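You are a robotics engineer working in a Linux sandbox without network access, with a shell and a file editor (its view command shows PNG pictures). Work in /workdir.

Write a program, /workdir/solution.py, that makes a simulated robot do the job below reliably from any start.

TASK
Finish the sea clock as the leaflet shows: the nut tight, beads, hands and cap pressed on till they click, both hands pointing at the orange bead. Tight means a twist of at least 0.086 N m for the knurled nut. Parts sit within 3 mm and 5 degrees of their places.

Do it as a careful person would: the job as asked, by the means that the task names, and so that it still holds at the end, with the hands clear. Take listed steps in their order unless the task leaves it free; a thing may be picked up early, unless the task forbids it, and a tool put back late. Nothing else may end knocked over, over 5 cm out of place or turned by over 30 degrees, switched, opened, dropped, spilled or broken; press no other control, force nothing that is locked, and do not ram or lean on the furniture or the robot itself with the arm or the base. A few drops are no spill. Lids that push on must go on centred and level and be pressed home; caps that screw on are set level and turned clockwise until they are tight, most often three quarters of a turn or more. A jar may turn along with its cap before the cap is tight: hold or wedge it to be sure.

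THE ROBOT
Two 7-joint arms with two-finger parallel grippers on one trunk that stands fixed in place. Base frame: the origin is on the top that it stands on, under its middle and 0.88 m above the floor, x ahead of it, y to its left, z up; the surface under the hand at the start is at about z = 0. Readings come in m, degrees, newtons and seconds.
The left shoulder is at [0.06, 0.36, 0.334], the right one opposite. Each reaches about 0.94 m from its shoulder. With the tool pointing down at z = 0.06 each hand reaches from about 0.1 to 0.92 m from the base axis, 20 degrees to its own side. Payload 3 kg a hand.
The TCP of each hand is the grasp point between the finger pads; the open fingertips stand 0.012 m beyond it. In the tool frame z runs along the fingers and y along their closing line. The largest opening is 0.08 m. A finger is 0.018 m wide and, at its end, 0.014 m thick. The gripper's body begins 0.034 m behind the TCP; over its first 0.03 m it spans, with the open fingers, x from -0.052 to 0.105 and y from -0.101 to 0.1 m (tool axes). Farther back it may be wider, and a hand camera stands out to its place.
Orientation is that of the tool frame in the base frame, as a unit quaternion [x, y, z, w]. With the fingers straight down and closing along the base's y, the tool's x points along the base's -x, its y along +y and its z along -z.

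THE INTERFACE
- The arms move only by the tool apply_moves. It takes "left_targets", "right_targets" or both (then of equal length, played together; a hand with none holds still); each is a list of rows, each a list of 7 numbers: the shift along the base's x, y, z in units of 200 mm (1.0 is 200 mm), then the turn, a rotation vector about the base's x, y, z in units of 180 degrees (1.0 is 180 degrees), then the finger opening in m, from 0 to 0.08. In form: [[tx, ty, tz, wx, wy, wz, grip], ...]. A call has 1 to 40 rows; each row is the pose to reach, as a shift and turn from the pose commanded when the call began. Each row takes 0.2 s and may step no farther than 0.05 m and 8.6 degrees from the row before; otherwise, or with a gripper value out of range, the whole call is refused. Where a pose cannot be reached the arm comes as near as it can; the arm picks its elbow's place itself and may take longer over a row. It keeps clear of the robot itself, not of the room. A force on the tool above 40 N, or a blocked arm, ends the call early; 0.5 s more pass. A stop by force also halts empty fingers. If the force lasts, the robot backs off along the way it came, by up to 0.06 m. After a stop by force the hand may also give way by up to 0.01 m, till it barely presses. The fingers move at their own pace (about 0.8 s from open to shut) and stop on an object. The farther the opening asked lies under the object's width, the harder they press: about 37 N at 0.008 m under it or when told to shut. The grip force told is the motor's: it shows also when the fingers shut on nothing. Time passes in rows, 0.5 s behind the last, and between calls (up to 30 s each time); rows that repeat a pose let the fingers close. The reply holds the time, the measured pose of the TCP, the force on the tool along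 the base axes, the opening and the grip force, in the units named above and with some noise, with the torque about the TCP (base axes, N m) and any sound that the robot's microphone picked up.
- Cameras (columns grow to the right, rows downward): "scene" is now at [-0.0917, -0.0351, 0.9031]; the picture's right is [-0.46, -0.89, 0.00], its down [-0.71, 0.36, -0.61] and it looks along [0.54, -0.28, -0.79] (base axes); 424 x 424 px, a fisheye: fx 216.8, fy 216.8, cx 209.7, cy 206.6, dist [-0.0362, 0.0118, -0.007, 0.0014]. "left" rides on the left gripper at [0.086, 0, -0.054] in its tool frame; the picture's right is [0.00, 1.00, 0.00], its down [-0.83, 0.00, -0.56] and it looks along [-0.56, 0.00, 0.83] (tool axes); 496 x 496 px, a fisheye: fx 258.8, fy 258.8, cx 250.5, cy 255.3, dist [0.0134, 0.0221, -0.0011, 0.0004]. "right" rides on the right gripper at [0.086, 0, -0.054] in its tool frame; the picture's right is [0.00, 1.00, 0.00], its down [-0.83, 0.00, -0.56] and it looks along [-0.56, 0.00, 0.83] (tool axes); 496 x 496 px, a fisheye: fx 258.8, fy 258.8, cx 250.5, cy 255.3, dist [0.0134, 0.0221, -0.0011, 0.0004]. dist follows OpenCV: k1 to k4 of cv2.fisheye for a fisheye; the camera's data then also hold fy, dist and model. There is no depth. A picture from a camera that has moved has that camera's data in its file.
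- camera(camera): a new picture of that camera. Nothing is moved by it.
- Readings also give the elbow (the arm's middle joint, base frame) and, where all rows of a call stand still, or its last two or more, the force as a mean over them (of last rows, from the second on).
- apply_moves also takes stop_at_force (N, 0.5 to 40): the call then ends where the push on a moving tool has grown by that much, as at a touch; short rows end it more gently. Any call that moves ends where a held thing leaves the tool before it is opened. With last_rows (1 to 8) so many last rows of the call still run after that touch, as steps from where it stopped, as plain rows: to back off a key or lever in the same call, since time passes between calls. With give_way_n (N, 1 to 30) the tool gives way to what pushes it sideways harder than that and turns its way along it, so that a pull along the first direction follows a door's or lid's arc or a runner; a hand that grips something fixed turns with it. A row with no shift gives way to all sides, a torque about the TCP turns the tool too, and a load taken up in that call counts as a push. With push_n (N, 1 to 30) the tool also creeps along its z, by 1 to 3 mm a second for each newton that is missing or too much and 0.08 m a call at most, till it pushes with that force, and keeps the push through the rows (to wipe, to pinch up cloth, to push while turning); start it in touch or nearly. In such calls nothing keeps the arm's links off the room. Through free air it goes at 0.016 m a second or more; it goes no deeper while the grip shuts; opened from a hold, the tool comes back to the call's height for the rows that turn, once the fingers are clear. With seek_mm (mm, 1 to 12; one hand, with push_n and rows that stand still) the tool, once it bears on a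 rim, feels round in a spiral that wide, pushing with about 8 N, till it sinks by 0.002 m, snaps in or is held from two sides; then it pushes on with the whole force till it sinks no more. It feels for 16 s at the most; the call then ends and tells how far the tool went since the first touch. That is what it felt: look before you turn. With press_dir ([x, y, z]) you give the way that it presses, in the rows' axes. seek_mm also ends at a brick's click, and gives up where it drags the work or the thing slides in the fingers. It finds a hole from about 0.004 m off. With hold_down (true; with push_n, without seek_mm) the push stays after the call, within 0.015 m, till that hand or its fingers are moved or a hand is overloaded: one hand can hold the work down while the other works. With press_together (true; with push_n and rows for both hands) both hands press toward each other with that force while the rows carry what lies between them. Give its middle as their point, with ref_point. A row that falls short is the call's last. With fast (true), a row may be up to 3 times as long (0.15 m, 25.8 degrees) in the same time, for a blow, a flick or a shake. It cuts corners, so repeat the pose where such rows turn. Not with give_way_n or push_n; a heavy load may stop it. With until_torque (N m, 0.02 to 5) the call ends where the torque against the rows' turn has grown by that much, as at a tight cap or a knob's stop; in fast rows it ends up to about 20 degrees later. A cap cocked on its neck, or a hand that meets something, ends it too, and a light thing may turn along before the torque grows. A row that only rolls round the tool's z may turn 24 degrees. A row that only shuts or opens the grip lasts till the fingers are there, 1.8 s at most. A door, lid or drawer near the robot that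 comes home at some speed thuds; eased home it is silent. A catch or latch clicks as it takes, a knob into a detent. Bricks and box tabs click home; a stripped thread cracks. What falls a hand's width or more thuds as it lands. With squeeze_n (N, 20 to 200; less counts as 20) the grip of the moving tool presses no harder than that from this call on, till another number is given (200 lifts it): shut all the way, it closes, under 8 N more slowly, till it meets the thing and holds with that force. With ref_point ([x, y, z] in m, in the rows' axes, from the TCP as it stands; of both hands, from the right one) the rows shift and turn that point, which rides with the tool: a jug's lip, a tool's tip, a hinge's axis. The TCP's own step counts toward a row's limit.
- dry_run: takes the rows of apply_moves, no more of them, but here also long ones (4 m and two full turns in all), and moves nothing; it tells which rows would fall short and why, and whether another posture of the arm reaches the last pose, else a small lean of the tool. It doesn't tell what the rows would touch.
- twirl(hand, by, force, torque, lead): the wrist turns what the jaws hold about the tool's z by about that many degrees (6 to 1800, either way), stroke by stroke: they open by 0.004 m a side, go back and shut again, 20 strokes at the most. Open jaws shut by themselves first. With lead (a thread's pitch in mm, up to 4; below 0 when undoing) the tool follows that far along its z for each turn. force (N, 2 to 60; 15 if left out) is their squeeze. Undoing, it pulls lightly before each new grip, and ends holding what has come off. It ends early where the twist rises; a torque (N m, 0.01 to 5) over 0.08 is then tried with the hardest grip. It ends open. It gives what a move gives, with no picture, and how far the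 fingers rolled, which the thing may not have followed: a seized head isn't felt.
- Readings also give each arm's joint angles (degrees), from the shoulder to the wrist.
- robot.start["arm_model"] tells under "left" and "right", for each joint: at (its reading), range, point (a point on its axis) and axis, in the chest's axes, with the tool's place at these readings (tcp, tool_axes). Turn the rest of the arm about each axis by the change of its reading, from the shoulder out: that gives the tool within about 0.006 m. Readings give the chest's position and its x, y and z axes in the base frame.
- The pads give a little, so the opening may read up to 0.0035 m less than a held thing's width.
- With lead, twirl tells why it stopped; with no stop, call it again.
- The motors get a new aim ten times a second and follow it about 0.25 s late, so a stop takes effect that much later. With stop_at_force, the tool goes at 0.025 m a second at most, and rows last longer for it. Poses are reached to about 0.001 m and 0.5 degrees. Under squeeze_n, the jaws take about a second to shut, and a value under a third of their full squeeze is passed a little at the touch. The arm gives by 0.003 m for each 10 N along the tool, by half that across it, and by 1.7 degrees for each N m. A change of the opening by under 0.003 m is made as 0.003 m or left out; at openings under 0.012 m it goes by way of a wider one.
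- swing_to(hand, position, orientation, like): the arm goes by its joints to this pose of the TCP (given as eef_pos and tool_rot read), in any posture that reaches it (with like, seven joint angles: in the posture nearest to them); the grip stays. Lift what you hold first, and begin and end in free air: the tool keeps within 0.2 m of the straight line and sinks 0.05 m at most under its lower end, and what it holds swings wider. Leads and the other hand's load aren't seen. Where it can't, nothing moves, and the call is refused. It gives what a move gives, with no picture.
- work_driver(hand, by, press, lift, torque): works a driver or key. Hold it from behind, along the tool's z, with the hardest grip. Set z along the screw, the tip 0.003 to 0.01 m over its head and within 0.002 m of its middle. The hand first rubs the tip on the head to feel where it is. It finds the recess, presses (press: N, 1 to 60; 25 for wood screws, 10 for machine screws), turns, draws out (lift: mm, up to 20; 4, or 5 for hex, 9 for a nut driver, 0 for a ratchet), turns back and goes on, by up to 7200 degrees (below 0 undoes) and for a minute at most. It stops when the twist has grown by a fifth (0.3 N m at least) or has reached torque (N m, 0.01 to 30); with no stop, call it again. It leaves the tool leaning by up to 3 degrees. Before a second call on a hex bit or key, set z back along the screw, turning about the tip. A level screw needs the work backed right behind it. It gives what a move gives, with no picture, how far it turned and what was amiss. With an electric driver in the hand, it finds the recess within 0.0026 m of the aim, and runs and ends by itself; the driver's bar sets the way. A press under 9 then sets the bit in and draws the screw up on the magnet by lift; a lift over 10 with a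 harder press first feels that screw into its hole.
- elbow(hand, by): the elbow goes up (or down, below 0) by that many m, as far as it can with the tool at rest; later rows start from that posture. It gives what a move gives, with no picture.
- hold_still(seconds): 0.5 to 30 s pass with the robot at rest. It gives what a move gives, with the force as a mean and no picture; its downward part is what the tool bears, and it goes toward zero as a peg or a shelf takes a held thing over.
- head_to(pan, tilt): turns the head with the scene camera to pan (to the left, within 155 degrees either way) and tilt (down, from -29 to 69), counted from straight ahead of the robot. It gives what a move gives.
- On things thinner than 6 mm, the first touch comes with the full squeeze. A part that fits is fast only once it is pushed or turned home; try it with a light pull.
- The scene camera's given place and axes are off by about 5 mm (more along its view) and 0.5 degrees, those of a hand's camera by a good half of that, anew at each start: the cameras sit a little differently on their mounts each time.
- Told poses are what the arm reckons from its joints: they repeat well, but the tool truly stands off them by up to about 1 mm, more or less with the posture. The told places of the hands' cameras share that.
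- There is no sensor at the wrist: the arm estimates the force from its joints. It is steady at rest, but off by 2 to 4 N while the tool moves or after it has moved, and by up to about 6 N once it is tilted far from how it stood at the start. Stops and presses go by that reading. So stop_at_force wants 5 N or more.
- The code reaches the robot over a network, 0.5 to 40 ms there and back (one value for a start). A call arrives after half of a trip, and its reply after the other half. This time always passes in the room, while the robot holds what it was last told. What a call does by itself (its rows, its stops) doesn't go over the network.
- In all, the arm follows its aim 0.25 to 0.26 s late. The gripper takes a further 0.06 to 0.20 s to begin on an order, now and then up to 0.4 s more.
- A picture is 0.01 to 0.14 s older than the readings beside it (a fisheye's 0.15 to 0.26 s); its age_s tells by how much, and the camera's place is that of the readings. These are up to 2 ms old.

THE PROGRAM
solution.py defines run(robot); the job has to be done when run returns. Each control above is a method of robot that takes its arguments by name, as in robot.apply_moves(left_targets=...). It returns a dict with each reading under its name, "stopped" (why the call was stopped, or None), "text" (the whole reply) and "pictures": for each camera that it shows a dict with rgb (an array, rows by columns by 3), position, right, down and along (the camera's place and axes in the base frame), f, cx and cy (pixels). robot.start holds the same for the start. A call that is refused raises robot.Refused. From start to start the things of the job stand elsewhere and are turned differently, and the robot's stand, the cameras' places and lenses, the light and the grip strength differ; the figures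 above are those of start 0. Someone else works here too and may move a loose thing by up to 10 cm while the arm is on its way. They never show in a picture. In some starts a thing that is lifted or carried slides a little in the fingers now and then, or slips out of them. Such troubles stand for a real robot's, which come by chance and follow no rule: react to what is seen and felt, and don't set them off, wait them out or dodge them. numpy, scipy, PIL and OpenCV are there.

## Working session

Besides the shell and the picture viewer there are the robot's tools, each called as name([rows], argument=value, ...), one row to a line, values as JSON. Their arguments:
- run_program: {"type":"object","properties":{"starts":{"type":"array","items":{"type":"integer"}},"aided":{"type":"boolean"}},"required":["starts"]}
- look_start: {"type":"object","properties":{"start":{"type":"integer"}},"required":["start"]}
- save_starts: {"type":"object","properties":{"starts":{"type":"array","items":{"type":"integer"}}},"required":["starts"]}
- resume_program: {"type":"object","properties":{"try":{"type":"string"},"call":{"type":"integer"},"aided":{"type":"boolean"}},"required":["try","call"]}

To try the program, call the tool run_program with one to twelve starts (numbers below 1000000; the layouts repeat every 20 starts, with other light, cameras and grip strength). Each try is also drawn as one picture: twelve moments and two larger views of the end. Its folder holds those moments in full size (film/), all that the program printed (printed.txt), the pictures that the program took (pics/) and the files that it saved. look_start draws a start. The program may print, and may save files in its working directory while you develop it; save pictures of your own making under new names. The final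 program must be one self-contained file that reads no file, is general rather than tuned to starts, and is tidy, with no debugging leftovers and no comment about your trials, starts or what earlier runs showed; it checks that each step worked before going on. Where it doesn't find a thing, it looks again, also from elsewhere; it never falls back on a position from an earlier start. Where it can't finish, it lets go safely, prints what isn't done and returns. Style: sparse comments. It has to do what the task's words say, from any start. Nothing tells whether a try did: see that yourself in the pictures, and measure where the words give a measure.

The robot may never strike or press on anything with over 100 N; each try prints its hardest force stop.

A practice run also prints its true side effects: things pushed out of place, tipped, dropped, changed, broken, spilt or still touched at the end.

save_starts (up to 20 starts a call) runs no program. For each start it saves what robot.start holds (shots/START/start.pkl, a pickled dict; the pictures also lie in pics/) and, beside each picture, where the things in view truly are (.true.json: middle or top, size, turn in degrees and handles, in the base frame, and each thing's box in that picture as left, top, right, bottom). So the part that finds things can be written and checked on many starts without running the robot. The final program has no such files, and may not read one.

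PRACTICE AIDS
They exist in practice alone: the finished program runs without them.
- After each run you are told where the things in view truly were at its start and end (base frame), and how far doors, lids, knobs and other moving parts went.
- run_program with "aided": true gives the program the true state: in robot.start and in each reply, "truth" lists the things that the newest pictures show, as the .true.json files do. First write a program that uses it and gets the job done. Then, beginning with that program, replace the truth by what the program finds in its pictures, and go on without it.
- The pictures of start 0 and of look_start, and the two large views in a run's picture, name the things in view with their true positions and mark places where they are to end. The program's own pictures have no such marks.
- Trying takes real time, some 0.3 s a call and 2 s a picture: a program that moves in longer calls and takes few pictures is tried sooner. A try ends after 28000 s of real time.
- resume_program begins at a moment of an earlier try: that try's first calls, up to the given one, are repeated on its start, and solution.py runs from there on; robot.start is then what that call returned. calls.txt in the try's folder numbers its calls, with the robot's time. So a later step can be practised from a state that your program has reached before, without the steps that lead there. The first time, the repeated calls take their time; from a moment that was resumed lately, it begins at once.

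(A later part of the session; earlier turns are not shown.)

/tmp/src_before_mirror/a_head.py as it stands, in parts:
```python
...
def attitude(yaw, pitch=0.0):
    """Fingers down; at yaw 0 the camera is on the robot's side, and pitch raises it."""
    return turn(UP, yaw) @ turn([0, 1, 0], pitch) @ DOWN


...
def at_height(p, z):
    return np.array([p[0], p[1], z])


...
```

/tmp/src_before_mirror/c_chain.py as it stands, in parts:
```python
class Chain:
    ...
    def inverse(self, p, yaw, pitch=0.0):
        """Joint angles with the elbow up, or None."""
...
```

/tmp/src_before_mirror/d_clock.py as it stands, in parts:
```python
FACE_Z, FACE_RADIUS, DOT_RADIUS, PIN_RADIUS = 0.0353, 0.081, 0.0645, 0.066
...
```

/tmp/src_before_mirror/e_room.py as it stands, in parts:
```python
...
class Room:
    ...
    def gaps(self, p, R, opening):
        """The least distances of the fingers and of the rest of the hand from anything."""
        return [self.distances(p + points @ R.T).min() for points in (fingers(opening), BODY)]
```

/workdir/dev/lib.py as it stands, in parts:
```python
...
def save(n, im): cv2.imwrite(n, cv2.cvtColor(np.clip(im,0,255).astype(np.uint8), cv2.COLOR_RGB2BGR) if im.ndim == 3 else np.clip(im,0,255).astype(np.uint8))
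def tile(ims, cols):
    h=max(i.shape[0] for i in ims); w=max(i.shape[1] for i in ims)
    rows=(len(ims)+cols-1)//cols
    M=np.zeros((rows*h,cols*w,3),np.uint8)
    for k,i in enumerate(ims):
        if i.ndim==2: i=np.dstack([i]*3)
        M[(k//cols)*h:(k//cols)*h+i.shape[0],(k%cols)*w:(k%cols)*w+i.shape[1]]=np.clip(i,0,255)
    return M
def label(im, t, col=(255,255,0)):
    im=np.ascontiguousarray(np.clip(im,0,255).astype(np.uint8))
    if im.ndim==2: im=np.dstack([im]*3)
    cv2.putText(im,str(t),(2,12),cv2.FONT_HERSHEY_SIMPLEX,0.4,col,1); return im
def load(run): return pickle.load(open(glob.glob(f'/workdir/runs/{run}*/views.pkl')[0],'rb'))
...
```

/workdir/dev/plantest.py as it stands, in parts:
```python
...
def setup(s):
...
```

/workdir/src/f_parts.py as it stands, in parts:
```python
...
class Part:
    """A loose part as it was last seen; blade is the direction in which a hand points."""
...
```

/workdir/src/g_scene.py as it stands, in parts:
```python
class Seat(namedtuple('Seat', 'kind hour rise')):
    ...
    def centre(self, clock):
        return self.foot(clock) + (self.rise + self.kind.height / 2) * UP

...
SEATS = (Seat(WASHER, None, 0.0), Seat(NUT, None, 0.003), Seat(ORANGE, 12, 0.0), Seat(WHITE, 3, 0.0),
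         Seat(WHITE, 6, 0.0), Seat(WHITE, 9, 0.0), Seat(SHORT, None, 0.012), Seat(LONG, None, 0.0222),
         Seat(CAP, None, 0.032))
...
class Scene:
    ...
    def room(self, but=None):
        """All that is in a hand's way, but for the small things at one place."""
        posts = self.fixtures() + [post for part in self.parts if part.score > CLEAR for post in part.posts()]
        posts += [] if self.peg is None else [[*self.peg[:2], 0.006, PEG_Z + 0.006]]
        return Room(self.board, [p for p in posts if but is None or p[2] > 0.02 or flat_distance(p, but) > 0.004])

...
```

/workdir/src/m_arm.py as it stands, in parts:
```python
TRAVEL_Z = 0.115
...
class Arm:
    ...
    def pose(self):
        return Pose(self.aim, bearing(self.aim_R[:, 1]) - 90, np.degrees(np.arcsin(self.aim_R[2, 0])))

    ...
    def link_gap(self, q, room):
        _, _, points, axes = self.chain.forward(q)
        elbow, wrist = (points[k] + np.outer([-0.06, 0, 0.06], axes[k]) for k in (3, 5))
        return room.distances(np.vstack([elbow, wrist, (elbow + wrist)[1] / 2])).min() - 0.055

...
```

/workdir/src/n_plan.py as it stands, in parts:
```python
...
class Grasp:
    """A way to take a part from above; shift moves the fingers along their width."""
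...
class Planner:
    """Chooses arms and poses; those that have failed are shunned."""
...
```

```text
truly, at the start (base frame, m): clock face middle [0.23, -0.007, 0.041], turned -21.0 degrees; washer middle [0.353, 0.125, 0.019], turned -90.0 degrees; knurled nut middle [0.276, 0.14, 0.014], turned -19.0 degrees; short hand middle [0.178, -0.172, 0.014], turned 49.0 degrees; long hand middle [0.228, -0.22, 0.014], turned 87.0 degrees; spindle cap middle [0.177, -0.304, 0.006], turned -74.0 degrees; orange hour bead middle [0.308, 0.289, 0.006], turned 107.0 degrees; white hour bead middle [0.333, 0.18, 0.015], turned 168.0 degrees; white hour bead middle [0.195, 0.275, 0.015], turned -167.0 degrees; white hour bead middle [0.202, 0.194, 0.015], turned 98.0 degrees; resin stirrer head middle [0.396, 0.45, 0.299], slid to 0.0 (shut 0.0, open 0.11); resin stirrer paddle middle [0.348, 0.45, 0.184], turned to 0.0 degrees (shut 0.0, open 360.0); paint shaker plug middle [0.673, 0.15, 0.24], turned -90.0 degrees; sea clock leaflet middle [0.53, -0.081, 0.133], turned -90.0 degrees; resin stirrer plug middle [0.673, 0.35, 0.24], turned -90.0 degrees; resin stirrer middle [0.383, 0.45, 0.185], turned -90.0 degrees
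truly, at the end (base frame, m): clock face middle [0.23, -0.008, 0.041], turned -21.0 degrees; knurled nut middle [0.23, -0.008, 0.042], turned 26.0 degrees; short hand middle [0.237, 0.01, 0.052], turned -21.0 degrees; long hand middle [0.241, 0.021, 0.062], turned -20.0 degrees; spindle cap middle [0.23, -0.008, 0.073], turned 66.0 degrees; orange hour bead middle [0.253, 0.054, 0.041], turned 106.0 degrees; white hour bead middle [0.292, -0.031, 0.041], turned 102.0 degrees; white hour bead middle [0.168, 0.015, 0.041], turned -153.0 degrees; white hour bead middle [0.207, -0.07, 0.041], turned -21.0 degrees; ink bottle middle [0.565, -0.397, 0.578], turned -108.0 degrees; ink bottle middle [0.568, -0.35, 0.578], turned -110.0 degrees; ink bottle middle [0.569, -0.304, 0.578], turned -58.0 degrees; ink bottle middle [0.567, -0.445, 0.578], turned -112.0 degrees; ink bottle middle [0.567, -0.252, 0.578], turned -100.0 degrees; ink bottle middle [0.566, -0.493, 0.578], turned -91.0 degrees; resin stirrer head middle [0.396, 0.45, 0.299], slid to 0.0 (shut 0.0, open 0.11)
truly, parts that move: resin stirrer head slides from 0 (shut) to 110 (open) mm: 0 at the start, 0 to 0 on the way, 0 at the end; resin stirrer paddle turns from 0 (shut) to 360 (open) degrees: 0 at the start, 0 to 0 on the way, 0 at the end; resin stirrer power switch turns from 0 (shut) to 40 (open) degrees: -0 at the start, -0 to -0 on the way, -0 at the end; paint shaker rubber cup slides from 0 (shut) to 4 (open) mm: -0 at the start, -0 to -0 on the way, -0 at the end; resin bench first stack first drawer slides from 0 (shut) to 380 (open) mm: 0 at the start, 0 to 0 on the way, 0 at the end; ultraviolet lamp tray slides from 0 (shut) to 130 (open) mm: 0 at the start, 0 to 0 on the way, 0 at the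 end; ultraviolet lamp start button slides from 0 (shut) to 3 (open) mm: -0 at the start, -0 to -0 on the way, -0 at the end
nut: it is no longer there
white bead at 3 o'clock: it slipped out of the fingers
The clock is finished.

start 25: the program ran to its end; ended at 839 s after 504 calls; force stops 0; side effects: none; picture: runs/039_start25/film.png
truly, at the start (base frame, m): clock face middle [0.237, 0.003, 0.041], turned -97.0 degrees; washer middle [0.347, 0.131, 0.019], turned -90.0 degrees; knurled nut middle [0.307, 0.134, 0.014], turned 170.0 degrees; short hand middle [0.276, -0.128, 0.014], turned -90.0 degrees; long hand middle [0.32, -0.189, 0.014], turned -90.0 degrees; spindle cap middle [0.236, -0.291, 0.015], turned -19.0 degrees; orange hour bead middle [0.348, 0.251, 0.015], turned -90.0 degrees; white hour bead middle [0.334, 0.207, 0.015], turned 72.0 degrees; white hour bead middle [0.228, 0.24, 0.015], turned -166.0 degrees; white hour bead middle [0.196, 0.164, 0.015], turned 159.0 degrees; resin stirrer head middle [0.396, 0.45, 0.299], slid to 0.0 (shut 0.0, open 0.11); resin stirrer paddle middle [0.348, 0.45, 0.184], turned to 0.0 degrees (shut 0.0, open 360.0); sea clock leaflet middle [0.522, -0.076, 0.133], turned -94.0 degrees; paint shaker rubber cup middle [0.453, 0.23, 0.082], slid to -0.0 (shut 0.0, open 0.004); paint shaker plug middle [0.673, 0.15, 0.24], turned -90.0 degrees; ink bottle middle [0.567, -0.252, 0.578], turned -100.0 degrees
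truly, at the end (base frame, m): clock face middle [0.227, -0.008, 0.041], turned -98.0 degrees; washer middle [0.227, -0.008, 0.036], turned -108.0 degrees; knurled nut middle [0.227, -0.008, 0.042], turned 175.0 degrees; short hand middle [0.246, -0.011, 0.052], turned -99.0 degrees; long hand middle [0.258, -0.012, 0.062], turned -98.0 degrees; spindle cap middle [0.227, -0.008, 0.073], turned -167.0 degrees; orange hour bead middle [0.293, -0.017, 0.041], turned -64.0 degrees; white hour bead middle [0.162, 0.001, 0.041], turned -72.0 degrees; white hour bead middle [0.218, -0.073, 0.041], turned 73.0 degrees; white hour bead middle [0.237, 0.057, 0.041], turned -65.0 degrees; ink bottle middle [0.565, -0.397, 0.578], turned -108.0 degrees; ink bottle middle [0.568, -0.35, 0.578], turned -110.0 degrees; ink bottle middle [0.569, -0.303, 0.578], turned -58.0 degrees; ink bottle middle [0.567, -0.445, 0.578], turned -112.0 degrees; ink bottle middle [0.567, -0.252, 0.578], turned -100.0 degrees; resin stirrer head middle [0.396, 0.45, 0.299], slid to 0.0 (shut 0.0, open 0.11)
truly, parts that move: resin stirrer head slides from 0 (shut) to 110 (open) mm: 0 at the start, 0 to 0 on the way, 0 at the end; resin stirrer paddle turns from 0 (shut) to 360 (open) degrees: 0 at the start, 0 to 0 on the way, 0 at the end; paint shaker rubber cup slides from 0 (shut) to 4 (open) mm: -0 at the start, -0 to -0 on the way, -0 at the end; resin stirrer power switch turns from 0 (shut) to 40 (open) degrees: -0 at the start, -0 to -0 on the way, -0 at the end; resin bench first stack first drawer slides from 0 (shut) to 380 (open) mm: 0 at the start, 0 to 0 on the way, 0 at the end; ultraviolet lamp tray slides from 0 (shut) to 130 (open) mm: 0 at the start, 0 to 0 on the way, 0 at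 the end; ultraviolet lamp start button slides from 0 (shut) to 3 (open) mm: -0 at the start, -0 to -0 on the way, -0 at the end
nut: it slipped out of the fingers
orange bead at 12 o'clock: it is no longer there
cap: it slipped out of the fingers
The clock is finished.

start 26: the program ran to its end; ended at 855 s after 478 calls; force stops 0; side effects: none; picture: runs/039_start26/film.png
truly, at the start (base frame, m): clock face middle [0.217, -0.003, 0.041], turned -72.0 degrees; washer middle [0.353, 0.125, 0.019], turned -90.0 degrees; knurled nut middle [0.277, 0.143, 0.014], turned 123.0 degrees; short hand middle [0.323, -0.145, 0.014], turned -47.0 degrees; long hand middle [0.328, -0.195, 0.014], turned -90.0 degrees; spindle cap middle [0.173, -0.284, 0.006], turned -87.0 degrees; orange hour bead middle [0.353, 0.245, 0.015], turned -90.0 degrees; white hour bead middle [0.373, 0.167, 0.015], turned -109.0 degrees; white hour bead middle [0.227, 0.263, 0.015], turned -77.0 degrees; white hour bead middle [0.228, 0.167, 0.015], turned -33.0 degrees; resin stirrer head middle [0.396, 0.45, 0.299], slid to 0.0 (shut 0.0, open 0.11); resin stirrer paddle middle [0.348, 0.45, 0.184], turned to 0.0 degrees (shut 0.0, open 360.0); sea clock leaflet middle [0.514, -0.067, 0.133], turned -89.0 degrees; resin stirrer plug middle [0.673, 0.35, 0.24], turned -90.0 degrees; ink bottle middle [0.567, -0.252, 0.578], turned -100.0 degrees; paint shaker rubber cup middle [0.453, 0.23, 0.082], slid to -0.0 (shut 0.0, open 0.004)
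truly, at the end (base frame, m): clock face middle [0.21, -0.006, 0.041], turned -72.0 degrees; knurled nut middle [0.21, -0.006, 0.042], turned 147.0 degrees; short hand middle [0.228, -0.001, 0.052], turned -73.0 degrees; long hand middle [0.24, 0.003, 0.062], turned -72.0 degrees; spindle cap middle [0.21, -0.006, 0.073], turned 52.0 degrees; orange hour bead middle [0.273, 0.014, 0.041], turned -172.0 degrees; white hour bead middle [0.19, 0.056, 0.041], turned 30.0 degrees; white hour bead middle [0.148, -0.027, 0.041], turned -91.0 degrees; white hour bead middle [0.231, -0.069, 0.041], turned -34.0 degrees; ink bottle middle [0.565, -0.397, 0.578], turned -108.0 degrees; ink bottle middle [0.568, -0.35, 0.578], turned -110.0 degrees; ink bottle middle [0.569, -0.304, 0.578], turned -58.0 degrees; ink bottle middle [0.567, -0.445, 0.578], turned -112.0 degrees; ink bottle middle [0.567, -0.252, 0.578], turned -100.0 degrees; ink bottle middle [0.566, -0.493, 0.578], turned -91.0 degrees; resin stirrer head middle [0.396, 0.45, 0.299], slid to 0.0 (shut 0.0, open 0.11)
truly, parts that move: resin stirrer head slides from 0 (shut) to 110 (open) mm: 0 at the start, 0 to 0 on the way, 0 at the end; resin stirrer paddle turns from 0 (shut) to 360 (open) degrees: 0 at the start, 0 to 0 on the way, 0 at the end; paint shaker rubber cup slides from 0 (shut) to 4 (open) mm: -0 at the start, -0 to -0 on the way, -0 at the end; resin stirrer power switch turns from 0 (shut) to 40 (open) degrees: -0 at the start, -0 to -0 on the way, -0 at the end; resin bench first stack first drawer slides from 0 (shut) to 380 (open) mm: 0 at the start, 0 to 0 on the way, 0 at the end; ultraviolet lamp tray slides from 0 (shut) to 130 (open) mm: 0 at the start, 0 to 0 on the way, 0 at the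 end; ultraviolet lamp start button slides from 0 (shut) to 3 (open) mm: -0 at the start, -0 to -0 on the way, -0 at the end
The clock is finished.

start 27: the program ran to its end; ended at 836 s after 467 calls; force stops 0; side effects: none; picture: runs/039_start27/film.png
truly, at the start (base frame, m): clock face middle [0.248, -0.003, 0.041], turned -92.0 degrees; washer middle [0.318, 0.129, 0.019], turned -92.0 degrees; knurled nut middle [0.254, 0.147, 0.014], turned -66.0 degrees; short hand middle [0.228, -0.124, 0.014], turned 98.0 degrees; long hand middle [0.28, -0.19, 0.014], turned -92.0 degrees; spindle cap middle [0.224, -0.229, 0.015], turned -71.0 degrees; orange hour bead middle [0.301, 0.271, 0.015], turned -101.0 degrees; white hour bead middle [0.31, 0.187, 0.015], turned -103.0 degrees; white hour bead middle [0.196, 0.285, 0.015], turned 169.0 degrees; white hour bead middle [0.215, 0.247, 0.015], turned -38.0 degrees; resin stirrer head middle [0.396, 0.45, 0.299], slid to 0.0 (shut 0.0, open 0.11); resin stirrer paddle middle [0.348, 0.45, 0.184], turned to 0.0 degrees (shut 0.0, open 360.0); resin stirrer plug middle [0.673, 0.35, 0.24], turned -90.0 degrees; paint shaker plug middle [0.673, 0.15, 0.24], turned -90.0 degrees; sea clock leaflet middle [0.51, -0.067, 0.133], turned -88.0 degrees; paint shaker rubber cup middle [0.453, 0.23, 0.082], slid to -0.0 (shut 0.0, open 0.004)
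truly, at the end (base frame, m): clock face middle [0.248, -0.005, 0.041], turned -92.0 degrees; washer middle [0.248, -0.005, 0.036], turned -92.0 degrees; knurled nut middle [0.248, -0.005, 0.042], turned -110.0 degrees; short hand middle [0.267, -0.005, 0.052], turned -91.0 degrees; long hand middle [0.279, -0.006, 0.062], turned -92.0 degrees; spindle cap middle [0.248, -0.005, 0.073], turned -155.0 degrees; orange hour bead middle [0.314, -0.007, 0.041], turned -117.0 degrees; white hour bead middle [0.182, -0.003, 0.041], turned 63.0 degrees; white hour bead middle [0.251, 0.061, 0.041], turned 20.0 degrees; white hour bead middle [0.246, -0.071, 0.041], turned 27.0 degrees; ink bottle middle [0.565, -0.397, 0.578], turned -108.0 degrees; ink bottle middle [0.568, -0.35, 0.578], turned -110.0 degrees; ink bottle middle [0.569, -0.303, 0.578], turned -58.0 degrees; ink bottle middle [0.567, -0.445, 0.578], turned -112.0 degrees; ink bottle middle [0.567, -0.252, 0.578], turned -100.0 degrees; resin stirrer head middle [0.396, 0.45, 0.299], slid to 0.0 (shut 0.0, open 0.11)
truly, parts that move: resin stirrer head slides from 0 (shut) to 110 (open) mm: 0 at the start, 0 to 0 on the way, 0 at the end; resin stirrer paddle turns from 0 (shut) to 360 (open) degrees: 0 at the start, 0 to 0 on the way, 0 at the end; paint shaker rubber cup slides from 0 (shut) to 4 (open) mm: -0 at the start, -0 to -0 on the way, -0 at the end; resin stirrer power switch turns from 0 (shut) to 40 (open) degrees: -0 at the start, -0 to -0 on the way, -0 at the end; resin bench first stack first drawer slides from 0 (shut) to 380 (open) mm: 0 at the start, 0 to 0 on the way, 0 at the end; ultraviolet lamp tray slides from 0 (shut) to 130 (open) mm: 0 at the start, 0 to 0 on the way, 0 at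 the end; ultraviolet lamp start button slides from 0 (shut) to 3 (open) mm: -0 at the start, -0 to -0 on the way, -0 at the end
white bead at 9 o'clock: it is no longer there
The clock is finished.

start 29: the program ran to its end; ended at 691 s after 387 calls; force stops 0; side effects: none; picture: runs/039_start29/film.png
truly, at the start (base frame, m): clock face middle [0.271, -0.042, 0.041], turned -179.0 degrees; washer middle [0.353, 0.075, 0.019], turned -90.0 degrees; knurled nut middle [0.281, 0.076, 0.014], turned 22.0 degrees; short hand middle [0.263, -0.187, 0.014], turned -117.0 degrees; long hand middle [0.328, -0.245, 0.014], turned -90.0 degrees; spindle cap middle [0.21, -0.299, 0.015], turned 30.0 degrees; orange hour bead middle [0.325, 0.221, 0.015], turned 9.0 degrees; white hour bead middle [0.353, 0.137, 0.015], turned -90.0 degrees; white hour bead middle [0.209, 0.195, 0.015], turned -111.0 degrees; white hour bead middle [0.255, 0.115, 0.015], turned 18.0 degrees; resin stirrer head middle [0.396, 0.4, 0.299], slid to 0.0 (shut 0.0, open 0.11); resin stirrer plug middle [0.673, 0.3, 0.24], turned -90.0 degrees; resin stirrer paddle middle [0.348, 0.4, 0.184], turned to 0.0 degrees (shut 0.0, open 360.0); paint shaker rubber cup middle [0.453, 0.18, 0.082], slid to -0.0 (shut 0.0, open 0.004); paint shaker plug middle [0.673, 0.1, 0.24], turned -90.0 degrees; resin stirrer cord middle [0.622, 0.316, 0.061]
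truly, at the end (base frame, m): clock face middle [0.271, -0.042, 0.041], turned 174.0 degrees; knurled nut middle [0.271, -0.042, 0.042], turned -24.0 degrees; short hand middle [0.269, -0.061, 0.052], turned 174.0 degrees; long hand middle [0.267, -0.073, 0.062], turned 173.0 degrees; spindle cap middle [0.271, -0.042, 0.073], turned 11.0 degrees; orange hour bead middle [0.264, -0.108, 0.041], turned -107.0 degrees; white hour bead middle [0.336, -0.049, 0.041], turned -105.0 degrees; white hour bead middle [0.278, 0.024, 0.041], turned -25.0 degrees; white hour bead middle [0.205, -0.035, 0.041], turned -147.0 degrees; ink bottle middle [0.569, -0.354, 0.578], turned -58.0 degrees; ink bottle middle [0.568, -0.4, 0.578], turned -110.0 degrees; ink bottle middle [0.567, -0.302, 0.578], turned -100.0 degrees; ink bottle middle [0.565, -0.447, 0.578], turned -108.0 degrees; ink bottle middle [0.566, -0.543, 0.578], turned -91.0 degrees; resin stirrer head middle [0.396, 0.4, 0.299], slid to 0.0 (shut 0.0, open 0.11); resin stirrer paddle middle [0.348, 0.4, 0.184], turned to 0.0 degrees (shut 0.0, open 360.0)
truly, parts that move: resin stirrer head slides from 0 (shut) to 110 (open) mm: 0 at the start, 0 to 0 on the way, 0 at the end; resin stirrer paddle turns from 0 (shut) to 360 (open) degrees: 0 at the start, 0 to 0 on the way, 0 at the end; paint shaker rubber cup slides from 0 (shut) to 4 (open) mm: -0 at the start, -0 to -0 on the way, -0 at the end; resin stirrer power switch turns from 0 (shut) to 40 (open) degrees: -0 at the start, -0 to -0 on the way, -0 at the end; resin bench first stack first drawer slides from 0 (shut) to 380 (open) mm: 0 at the start, 0 to 0 on the way, 0 at the end; ultraviolet lamp tray slides from 0 (shut) to 130 (open) mm: 0 at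 the start, 0 to 0 on the way, 0 at the end; ultraviolet lamp start button slides from 0 (shut) to 3 (open) mm: -0 at the start, -0 to -0 on the way, -0 at the end
The clock is finished.

start 30: the program ran to its end; ended at 57 s after 36 calls; force stops 0; side effects: none; picture: runs/039_start30/film.png
truly, at the start (base frame, m): clock face middle [0.257, 0.307, 0.041], turned 93.0 degrees; washer middle [0.353, 0.425, 0.019], turned -90.0 degrees; knurled nut middle [0.297, 0.425, 0.014], turned -90.0 degrees; short hand middle [0.202, 0.154, 0.014], turned -67.0 degrees; long hand middle [0.291, 0.103, 0.014], turned 151.0 degrees; spindle cap middle [0.222, 0.051, 0.015], turned 11.0 degrees; orange hour bead middle [0.368, 0.559, 0.015], turned 77.0 degrees; white hour bead middle [0.34, 0.508, 0.015], turned 34.0 degrees; white hour bead middle [0.171, 0.57, 0.007], turned 126.0 degrees; white hour bead middle [0.279, 0.512, 0.015], turned 64.0 degrees; resin stirrer head middle [0.396, 0.75, 0.299], slid to 0.0 (shut 0.0, open 0.11); paint shaker plug middle [0.673, 0.45, 0.24], turned -90.0 degrees; paint shaker rubber cup middle [0.453, 0.53, 0.082], slid to -0.0 (shut 0.0, open 0.004); ink bottle middle [0.569, -0.003, 0.578], turned -58.0 degrees; ink bottle middle [0.567, 0.048, 0.578], turned -100.0 degrees; ink bottle middle [0.568, -0.05, 0.578], turned -110.0 degrees
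truly, at the end (base frame, m): clock face middle [0.257, 0.307, 0.041], turned 93.0 degrees; washer middle [0.353, 0.425, 0.019], turned -90.0 degrees; knurled nut middle [0.297, 0.425, 0.014], turned -90.0 degrees; short hand middle [0.202, 0.154, 0.014], turned -67.0 degrees; long hand middle [0.291, 0.103, 0.014], turned 151.0 degrees; spindle cap middle [0.222, 0.051, 0.015], turned 11.0 degrees; orange hour bead middle [0.368, 0.559, 0.015], turned 77.0 degrees; white hour bead middle [0.34, 0.508, 0.015], turned 34.0 degrees; white hour bead middle [0.171, 0.57, 0.007], turned 126.0 degrees; white hour bead middle [0.279, 0.512, 0.015], turned 64.0 degrees; sea clock leaflet middle [0.516, 0.228, 0.133], turned -88.0 degrees; clock making board middle [0.285, 0.29, 0.011], turned -90.0 degrees; ultraviolet lamp middle [0.418, -0.12, 0.048], turned -90.0 degrees; ink bottle middle [0.567, 0.048, 0.578], turned -100.0 degrees; ultraviolet lamp start button middle [0.368, -0.185, 0.1], slid to -0.0 (shut 0.0, open 0.003); ultraviolet lamp tray middle [0.375, -0.12, 0.019], slid to 0.0 (shut 0.0, open 0.13)
truly, parts that move: resin stirrer head slides from 0 (shut) to 110 (open) mm: 0 at the start, 0 to 0 on the way, 0 at the end; paint shaker rubber cup slides from 0 (shut) to 4 (open) mm: -0 at the start, -0 to -0 on the way, -0 at the end; resin stirrer paddle turns from 0 (shut) to 360 (open) degrees: 0 at the start, 0 to 0 on the way, 0 at the end; ultraviolet lamp start button slides from 0 (shut) to 3 (open) mm: -0 at the start, -0 to -0 on the way, -0 at the end; ultraviolet lamp tray slides from 0 (shut) to 130 (open) mm: 0 at the start, 0 to 0 on the way, 0 at the end
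Stopped: the clock does not show clearly
Not done: washer, nut, orange bead at 12 o'clock, white bead at 3 o'clock, white bead at 6 o'clock, white bead at 9 o'clock, short hand, long hand, cap

start 33: the program ran to its end; ended at 836 s after 460 calls; force stops 0; side effects: none; picture: runs/039_start33/film.png
truly, at the start (base frame, m): clock face middle [0.289, -0.01, 0.041], turned -90.0 degrees; washer middle [0.353, 0.125, 0.019], turned -90.0 degrees; knurled nut middle [0.297, 0.125, 0.014], turned -90.0 degrees; short hand middle [0.293, -0.134, 0.014], turned -134.0 degrees; long hand middle [0.29, -0.25, 0.014], turned 102.0 degrees; spindle cap middle [0.201, -0.279, 0.015], turned -37.0 degrees; orange hour bead middle [0.342, 0.276, 0.015], turned -77.0 degrees; white hour bead middle [0.373, 0.208, 0.015], turned 89.0 degrees; white hour bead middle [0.273, 0.249, 0.015], turned 11.0 degrees; white hour bead middle [0.241, 0.165, 0.015], turned 35.0 degrees; resin stirrer head middle [0.396, 0.45, 0.299], slid to 0.0 (shut 0.0, open 0.11); sea clock leaflet middle [0.513, -0.065, 0.133], turned -91.0 degrees; paint shaker rubber cup middle [0.453, 0.23, 0.082], slid to -0.0 (shut 0.0, open 0.004); resin stirrer paddle middle [0.348, 0.45, 0.184], turned to 0.0 degrees (shut 0.0, open 360.0); paint shaker plug middle [0.673, 0.15, 0.24], turned -90.0 degrees; resin stirrer plug middle [0.673, 0.35, 0.24], turned -90.0 degrees
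truly, at the end (base frame, m): clock face middle [0.287, -0.005, 0.041], turned -95.0 degrees; washer middle [0.287, -0.005, 0.036], turned -112.0 degrees; knurled nut middle [0.287, -0.005, 0.042], turned -132.0 degrees; short hand middle [0.306, -0.007, 0.052], turned -96.0 degrees; long hand middle [0.318, -0.008, 0.062], turned -95.0 degrees; spindle cap middle [0.287, -0.005, 0.073], turned -60.0 degrees; orange hour bead middle [0.353, -0.01, 0.041], turned -65.0 degrees; white hour bead middle [0.293, 0.061, 0.041], turned 173.0 degrees; white hour bead middle [0.221, 0.001, 0.041], turned -154.0 degrees; white hour bead middle [0.281, -0.07, 0.041], turned -42.0 degrees; ink bottle middle [0.568, -0.35, 0.578], turned -110.0 degrees; ink bottle middle [0.565, -0.397, 0.578], turned -108.0 degrees; ink bottle middle [0.569, -0.303, 0.578], turned -58.0 degrees; ink bottle middle [0.567, -0.445, 0.578], turned -112.0 degrees; ink bottle middle [0.567, -0.252, 0.578], turned -100.0 degrees; resin stirrer head middle [0.396, 0.45, 0.299], slid to 0.0 (shut 0.0, open 0.11)
truly, parts that move: resin stirrer head slides from 0 (shut) to 110 (open) mm: 0 at the start, 0 to 0 on the way, 0 at the end; paint shaker rubber cup slides from 0 (shut) to 4 (open) mm: -0 at the start, -0 to -0 on the way, -0 at the end; resin stirrer paddle turns from 0 (shut) to 360 (open) degrees: 0 at the start, 0 to 0 on the way, 0 at the end; resin bench first stack first drawer slides from 0 (shut) to 380 (open) mm: 0 at the start, 0 to 0 on the way, 0 at the end; ultraviolet lamp tray slides from 0 (shut) to 130 (open) mm: 0 at the start, 0 to 0 on the way, 0 at the end; ultraviolet lamp start button slides from 0 (shut) to 3 (open) mm: -0 at the start, -0 to -0 on the way, -0 at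 the end; resin stirrer power switch turns from 0 (shut) to 40 (open) degrees: -0 at the start, -0 to -0 on the way, -0 at the end
white bead at 6 o'clock: it is no longer there
The clock is finished.

start 36: the program ran to its end; ended at 891 s after 515 calls; force stops 0; side effects: none; picture: runs/039_start36/film.png
truly, at the start (base frame, m): clock face middle [0.289, -0.01, 0.041], turned -90.0 degrees; washer middle [0.353, 0.125, 0.019], turned -90.0 degrees; knurled nut middle [0.276, 0.155, 0.014], turned -55.0 degrees; short hand middle [0.216, -0.178, 0.014], turned 136.0 degrees; long hand middle [0.319, -0.208, 0.014], turned -95.0 degrees; spindle cap middle [0.281, -0.266, 0.015], turned 151.0 degrees; orange hour bead middle [0.372, 0.234, 0.015], turned 163.0 degrees; white hour bead middle [0.334, 0.177, 0.015], turned 76.0 degrees; white hour bead middle [0.21, 0.27, 0.015], turned 96.0 degrees; white hour bead middle [0.17, 0.225, 0.007], turned 83.0 degrees; resin stirrer head middle [0.396, 0.45, 0.299], slid to 0.0 (shut 0.0, open 0.11); sea clock leaflet middle [0.514, -0.071, 0.133], turned -87.0 degrees; resin stirrer paddle middle [0.348, 0.45, 0.184], turned to 0.0 degrees (shut 0.0, open 360.0); resin stirrer plug middle [0.673, 0.35, 0.24], turned -90.0 degrees; paint shaker rubber cup middle [0.453, 0.23, 0.082], slid to -0.0 (shut 0.0, open 0.004); paint shaker plug middle [0.673, 0.15, 0.24], turned -90.0 degrees
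truly, at the end (base frame, m): clock face middle [0.289, -0.012, 0.041], turned -92.0 degrees; knurled nut middle [0.289, -0.012, 0.042], turned -19.0 degrees; short hand middle [0.308, -0.013, 0.052], turned -93.0 degrees; long hand middle [0.32, -0.013, 0.062], turned -93.0 degrees; spindle cap middle [0.289, -0.012, 0.073], turned 57.0 degrees; orange hour bead middle [0.355, -0.014, 0.041], turned 168.0 degrees; white hour bead middle [0.223, -0.01, 0.041], turned -153.0 degrees; white hour bead middle [0.287, -0.078, 0.041], turned 146.0 degrees; white hour bead middle [0.291, 0.054, 0.041], turned 57.0 degrees; ink bottle middle [0.565, -0.397, 0.578], turned -108.0 degrees; ink bottle middle [0.568, -0.35, 0.578], turned -110.0 degrees; ink bottle middle [0.569, -0.303, 0.578], turned -58.0 degrees; ink bottle middle [0.567, -0.445, 0.578], turned -112.0 degrees; ink bottle middle [0.567, -0.252, 0.578], turned -100.0 degrees; ink bottle middle [0.567, -0.493, 0.578], turned -91.0 degrees; resin stirrer head middle [0.396, 0.45, 0.299], slid to 0.0 (shut 0.0, open 0.11)
truly, parts that move: resin stirrer head slides from 0 (shut) to 110 (open) mm: 0 at the start, 0 to 0 on the way, 0 at the end; resin stirrer paddle turns from 0 (shut) to 360 (open) degrees: 0 at the start, 0 to 0 on the way, 0 at the end; paint shaker rubber cup slides from 0 (shut) to 4 (open) mm: -0 at the start, -0 to -0 on the way, -0 at the end; resin bench first stack first drawer slides from 0 (shut) to 380 (open) mm: 0 at the start, 0 to 0 on the way, 0 at the end; ultraviolet lamp tray slides from 0 (shut) to 130 (open) mm: 0 at the start, 0 to 0 on the way, 0 at the end; ultraviolet lamp start button slides from 0 (shut) to 3 (open) mm: -0 at the start, -0 to -0 on the way, -0 at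 the end; resin stirrer power switch turns from 0 (shut) to 40 (open) degrees: -0 at the start, -0 to -0 on the way, -0 at the end
The clock is finished.

start 38: the program ran to its end; ended at 814 s after 461 calls; force stops 0; side effects: none; picture: runs/039_start38/film.png
truly, at the start (base frame, m): clock face middle [0.289, -0.01, 0.041], turned -90.0 degrees; washer middle [0.353, 0.125, 0.019], turned -90.0 degrees; knurled nut middle [0.272, 0.106, 0.014], turned 167.0 degrees; short hand middle [0.286, -0.145, 0.014], turned -25.0 degrees; long hand middle [0.328, -0.195, 0.014], turned -90.0 degrees; spindle cap middle [0.177, -0.301, 0.006], turned 127.0 degrees; orange hour bead middle [0.332, 0.29, 0.006], turned -151.0 degrees; white hour bead middle [0.327, 0.205, 0.015], turned -17.0 degrees; white hour bead middle [0.209, 0.247, 0.015], turned -76.0 degrees; white hour bead middle [0.221, 0.208, 0.015], turned 45.0 degrees; resin stirrer head middle [0.396, 0.45, 0.299], slid to 0.0 (shut 0.0, open 0.11); resin stirrer paddle middle [0.348, 0.45, 0.184], turned to 0.0 degrees (shut 0.0, open 360.0); sea clock leaflet middle [0.522, -0.071, 0.133], turned -91.0 degrees; paint shaker plug middle [0.673, 0.15, 0.24], turned -90.0 degrees; ink bottle middle [0.567, -0.252, 0.578], turned -100.0 degrees; paint shaker rubber cup middle [0.453, 0.23, 0.082], slid to -0.0 (shut 0.0, open 0.004)
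truly, at the end (base frame, m): clock face middle [0.288, -0.007, 0.041], turned -90.0 degrees; washer middle [0.288, -0.006, 0.036], turned -111.0 degrees; knurled nut middle [0.288, -0.007, 0.042], turned -140.0 degrees; short hand middle [0.307, -0.007, 0.052], turned -92.0 degrees; long hand middle [0.319, -0.007, 0.062], turned -91.0 degrees; spindle cap middle [0.288, -0.007, 0.073], turned -26.0 degrees; orange hour bead middle [0.354, -0.007, 0.041], turned 110.0 degrees; white hour bead middle [0.222, -0.007, 0.041], turned -144.0 degrees; white hour bead middle [0.289, 0.059, 0.041], turned 172.0 degrees; white hour bead middle [0.288, -0.073, 0.041], turned 0.0 degrees; ink bottle middle [0.568, -0.35, 0.578], turned -110.0 degrees; ink bottle middle [0.565, -0.397, 0.578], turned -108.0 degrees; ink bottle middle [0.569, -0.303, 0.578], turned -58.0 degrees; ink bottle middle [0.567, -0.445, 0.578], turned -112.0 degrees; ink bottle middle [0.567, -0.252, 0.578], turned -100.0 degrees; ink bottle middle [0.567, -0.493, 0.578], turned -91.0 degrees
truly, parts that move: resin stirrer head slides from 0 (shut) to 110 (open) mm: 0 at the start, 0 to 0 on the way, 0 at the end; resin stirrer paddle turns from 0 (shut) to 360 (open) degrees: 0 at the start, 0 to 0 on the way, 0 at the end; paint shaker rubber cup slides from 0 (shut) to 4 (open) mm: -0 at the start, -0 to -0 on the way, -0 at the end; resin stirrer power switch turns from 0 (shut) to 40 (open) degrees: -0 at the start, -0 to -0 on the way, -0 at the end; resin bench first stack first drawer slides from 0 (shut) to 380 (open) mm: 0 at the start, 0 to 0 on the way, 0 at the end; ultraviolet lamp tray slides from 0 (shut) to 130 (open) mm: 0 at the start, 0 to 0 on the way, 0 at the end; ultraviolet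 lamp start button slides from 0 (shut) to 3 (open) mm: -0 at the start, -0 to -0 on the way, -0 at the end
white bead at 6 o'clock: it is no longer there
The clock is finished.
```

```bash
cd /workdir && cut -c1-170 runs/039_start30/log.txt | sed 's/ F \[.*//' ; grep -m3 -A3 'INSPECT orange' runs/039_start20/log.txt | cut -c1-200; python - <<'E'
import sys; sys.path.insert(0,'dev')
from lib import *
L=load('039_start30')[:-1]
save('/tmp/a.png',tile([label(cv2.resize(p['rgb'],None,fx=.7,fy=.7),k) for k,p in enumerate(L)],5))
E
```

```text
   #1 apply r t1/1 [455.4, 4.6, 379.6] yaw -0.1 pitch -0.1
   #2 apply r t3/3 [300.0, 4.1, 419.2] yaw -0.2 pitch -0.2
   #3 apply l t4/4 [405.4, 510.8, 397.7] yaw 0.0 pitch -0.1
   #4 apply l t6/5 [299.3, 510.9, 437.7] yaw 0.0 pitch -0.2
   #5 swing l t7/7 [300.4, 359.7, 619.9] yaw 0.0 pitch -0.1
   #6 swing r t8/8 [300.4, 0.0, 299.8] yaw 0.2 pitch 25.0
   #7 camera r 0 
   #8 swing r t10/12 [299.6, 150.4, 300.2] yaw 0.2 pitch 24.8
   #9 camera r 1 
   #10 swing r t13/16 [317.0, 287.4, 114.3] yaw 78.4 pitch 0.1
   #11 camera r 2 
   #12 swing_to r REFUSED it found no way there; nothing moved [0.258 0.299 0.115]
   #14 apply r t21/24 [257.9, 299.6, 115.0] yaw -186.8 pitch 0.1
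   #15 camera r 3 
   #16 swing r t23/28 [300.0, 220.9, 201.6] yaw 84.7 pitch 5.8
   #17 swing r t26/30 [300.0, 149.9, 300.0] yaw 0.0 pitch 25.0
   #18 camera r 4 
   #19 swing r t28/35 [313.6, 287.2, 115.4] yaw 78.6 pitch -0.2
   #20 camera r 5 
   #21 swing_to r REFUSED it found no way there; nothing moved [0.255 0.3   0.115]
   #23 apply r t36/42 [254.9, 299.4, 115.4] yaw -186.4 pitch 0.1
   #24 camera r 6 
   #25 swing r t39/46 [298.4, 220.4, 202.5] yaw 85.1 pitch 5.7
   #26 swing r t41/49 [300.5, 150.0, 300.1] yaw -0.2 pitch 24.8
   #27 camera r 7 
   #28 swing r t44/55 [313.5, 288.1, 114.9] yaw 78.6 pitch -0.0
   #29 camera r 8 
   #30 swing_to r REFUSED it found no way there; nothing moved [0.255 0.3   0.115]
   #32 apply r t51/63 [255.4, 299.6, 114.7] yaw -186.4 pitch 0.2
   #33 camera r 9 
   #34 swing r t54/67 [299.2, 220.7, 202.0] yaw 84.9 pitch 5.9
   #35 swing r t56/69 [299.7, 150.1, 300.1] yaw 0.0 pitch 24.7
   #36 camera r 10 
END 1.480973313 71.13185954093933
INSPECT orange bead [351. 289.   8.] 0.84 -> orange bead 0.86 [351.2, 288.2, 10.0] T45 az 80
SETBACK orange bead at 12 o'clock no arm can take it where it lies
   #165 apply r t456/796 [342.5, 274.7, 115.1] yaw -165.1 pitch -0.1 F [-1.0, -1.3, 0.5] Tz 0.03 w 79.6  
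   #166 swing r t457/797 [268.0, 266.2, 115.1] yaw -165.1 pitch 0.0 F [0.0, -2.0, -0.4] Tz -0.05 w 79.6  
--
INSPECT orange bead [351. 288.  10.] 0.48 -> orange bead 0.86 [350.8, 288.0, 10.0] T45 az 80
SETBACK orange bead at 12 o'clock no arm can take it where it lies
   #174 apply r t469/814 [341.3, 274.6, 114.7] yaw -164.8 pitch -0.1 F [0.6, -3.7, 0.4] Tz -0.02 w 79.6  
   #175 swing r t470/815 [268.2, 265.2, 114.8] yaw -164.9 pitch -0.0 F [0.9, -1.1, 0.6] Tz -0.05 w 79.6  
--
INSPECT orange bead [351. 288.  10.] 0.48 -> orange bead 0.86 [351.1, 288.0, 10.0] T45 az 80
SETBACK orange bead at 12 o'clock no arm can take it where it lies
   #183 apply r t482/832 [342.6, 274.4, 115.0] yaw -164.9 pitch 0.1 F [0.5, -3.0, 0.8] Tz -0.02 w 79.6  
   #184 swing r t483/833 [267.5, 265.8, 115.3] yaw -164.9 pitch 0.2 F [-1.7, -2.0, -0.9] Tz 0.1 w 79.6  
```

View /tmp/a.png

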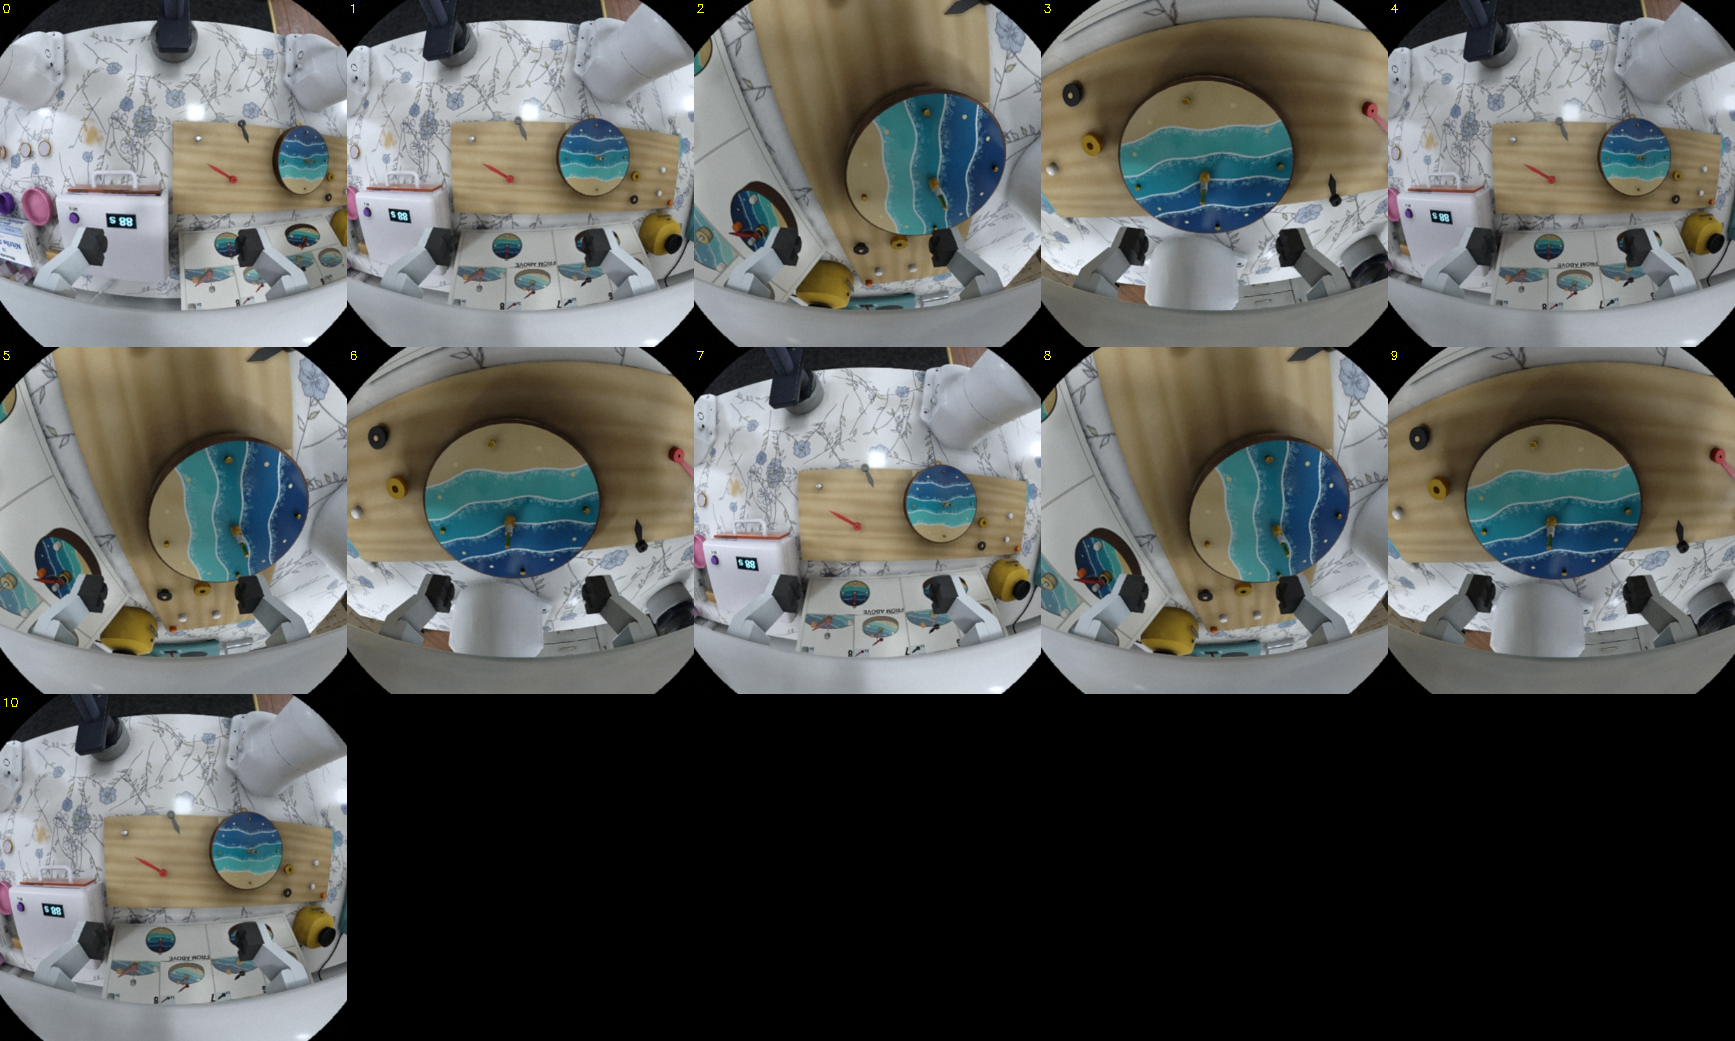

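```bash
cd /workdir && cat > /tmp/t5.py <<'E'
import sys; sys.path.insert(0,'/workdir/dev')
from plantest import *
W,sc=setup(10); P=Planner(W); sc.parts=[]
for seat in (SEATS[1],SEATS[2],SEATS[3],SEATS[4],SEATS[5]):
  part=Part(seat.kind,1,seat.centre(sc.clock)); room=sc.room(but=part.centre); print(seat,part)
  for pitch in (0,15):
    o=[]
    for yaw in range(-180,180,15):
        g=Grasp(part,yaw,pitch,0,FACE_Z); fg,bg=room.gaps(g.pose.p,attitude(yaw,pitch),g.opening); r=[]
        for arm in W.arms:
            qs=[arm.chain.inverse(at_height(g.pose.p,z),yaw,pitch) for z in (g.pose.p[2],TRAVEL_Z)]
            r.append('/'.join('-' if q is None else '%d'%(1000*arm.link_gap(q,room)) for q in qs))
        o.append('y%d b%d %s'%(yaw,bg*1000,' '.join(r)))
    print(pitch,' | '.join(o[::2]))
E
python /tmp/t5.py; grep -h 'twirl\|PICK\|SETB\|=====' runs/027_start10/log.txt | cut -c1-150 | head -30;  grep -h 'twirl\|PICK\|SETB\|=====' runs/026_start10/log.txt | cut -c1-150 | head -30; tail -5 runs/034_start10/log.txt | cut -c1-200
```

```text
nut nut 1.00 [257.0, 307.0, 42.8] T0
0 y-180 b39 2/11 -/- | y-150 b16 2/11 -/- | y-120 b-4 2/11 -/- | y-90 b-4 2/11 -/- | y-60 b16 -/- -/- | y-30 b-4 2/11 -/- | y0 b-4 2/11 -/- | y30 b20 2/11 -/- | y60 b-4 2/11 -/- | y90 b-4 2/11 -/- | y120 b20 2/11 -/- | y150 b39 2/11 -/-
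15 y-180 b-11 -9/2 -/- | y-150 b-6 -2/11 -/- | y-120 b-7 3/17 -/- | y-90 b0 10/22 -/- | y-60 b33 15/24 -/- | y-30 b16 17/24 -/- | y0 b16 16/21 -/- | y30 b33 10/14 -/- | y60 b0 1/4 -/- | y90 b-7 -10/-10 -/- | y120 b-2 -17/-18 -/- | y150 b-11 -15/-6 -/-
orange bead at 12 o'clock orange bead 1.00 [191.1, 303.5, 41.5] T0
0 y-180 b-14 -13/-4 -/- | y-150 b-44 -13/-4 -/- | y-120 b-63 -13/-4 -/- | y-90 b-62 -13/-4 -/- | y-60 b-29 -/- -/- | y-30 b-58 -13/-4 -/- | y0 b-52 -13/-4 -/- | y30 b-44 -13/-4 -/- | y60 b-63 -13/-4 -/- | y90 b-62 -13/-4 -/- | y120 b-15 -13/-4 -/- | y150 b-13 -13/-4 -/-
15 y-180 b-63 -21/-1 -/- | y-150 b-64 -14/6 -/- | y-120 b-63 -10/12 -/- | y-90 b-49 -4/15 -/- | y-60 b-24 -/- -/- | y-30 b-35 0/9 -/- | y0 b-31 -4/-1 -/- | y30 b-28 -18/-17 -/- | y60 b-62 -37/-36 -/- | y90 b-71 -49/-50 -/- | y120 b-56 -45/-46 -/- | y150 b-69 -28/-24 -/-
white bead at 3 o'clock white bead 1.00 [253.5, 372.9, 41.5] T0
0 y-180 b4 -20/-20 -/- | y-150 b4 -20/-20 -/- | y-120 b-3 -20/-20 -/- | y-90 b-11 -20/-20 -/- | y-60 b-11 -/- -/- | y-30 b6 -20/-20 -/- | y0 b-16 -20/-20 -/- | y30 b-3 -20/-20 -/- | y60 b-3 -20/-20 -/- | y90 b-11 -20/-20 -/- | y120 b-11 -20/-20 -/- | y150 b9 -20/-20 -/-
15 y-180 b-24 -36/-39 -/- | y-150 b-14 -21/-16 -/- | y-120 b-22 -13/-5 -/- | y-90 b-11 -6/0 -/- | y-60 b0 -/- -/- | y-30 b1 4/7 -/- | y0 b3 4/5 -/- | y30 b12 0/0 -/- | y60 b9 -/- -/- | y90 b-11 -/- -/- | y120 b-24 -52/-53 -/- | y150 b-8 -54/-56 -/-
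white bead at 6 o'clock white bead 1.00 [322.9, 310.5, 41.5] T0
0 y-180 b14 22/26 -/- | y-150 b14 22/26 -/- | y-120 b9 22/26 -/- | y-90 b4 22/26 -/- | y-60 b4 -/- -/- | y-30 b28 23/26 -/- | y0 b19 23/26 -/- | y30 b28 23/26 -/- | y60 b9 23/26 -/- | y90 b4 23/26 -/- | y120 b4 23/26 -/- | y150 b14 22/26 -/-
15 y-180 b0 8/14 -/- | y-150 b5 15/22 41/- | y-120 b1 22/29 25/- | y-90 b3 43/44 19/- | y-60 b9 36/39 19/22 | y-30 b31 40/42 22/23 | y0 b41 40/41 22/23 | y30 b31 35/35 20/23 | y60 b9 25/25 18/- | y90 b5 14/14 22/- | y120 b-1 6/7 35/- | y150 b11 4/8 -/-
white bead at 9 o'clock white bead 1.00 [260.5, 241.1, 41.5] T0
0 y-180 b4 21/36 -/- | y-150 b4 21/36 -/- | y-120 b28 21/36 -/- | y-90 b19 21/36 -/- | y-60 b28 -/- -/- | y-30 b9 21/36 -/- | y0 b4 21/36 -/- | y30 b4 21/36 -/- | y60 b14 21/36 -/- | y90 b14 21/36 -/- | y120 b14 21/36 -/- | y150 b9 21/36 -/-
15 y-180 b3 11/31 -/- | y-150 b12 17/38 11/- | y-120 b28 21/43 -/- | y-90 b41 38/51 -/- | y-60 b35 32/47 -/- | y-30 b18 34/46 -/- | y0 b5 32/42 -/- | y30 b-1 25/34 -/- | y60 b11 16/25 -/- | y90 b0 8/18 12/- | y120 b5 4/17 -/- | y150 b1 6/22 -/-
   #59 swing l t88/111 [361.8, 313.0, 113.5] yaw -142.5 pitch 4.6 F [0.9, 1.1, 0.1] Tz -0.03 w 80.0  
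   #60 swing l t91/113 [352.1, 362.4, 115.1] yaw -89.9 pitch 20.0 F [-0.4, -0.3, 0.0] Tz -0.14 w 80.0  
   #61 camera l 20 
INSPECT washer [352. 425.  18.] 0.64 -> <<run_path>.Part object at 0x7f4d67f01fd0>
   #62 apply l t97/127 [352.0, 362.3, 115.1] yaw -90.1 pitch 19.9 F [-0.4, -0.4, 0.0] Tz -0.12 w 80.0  
```

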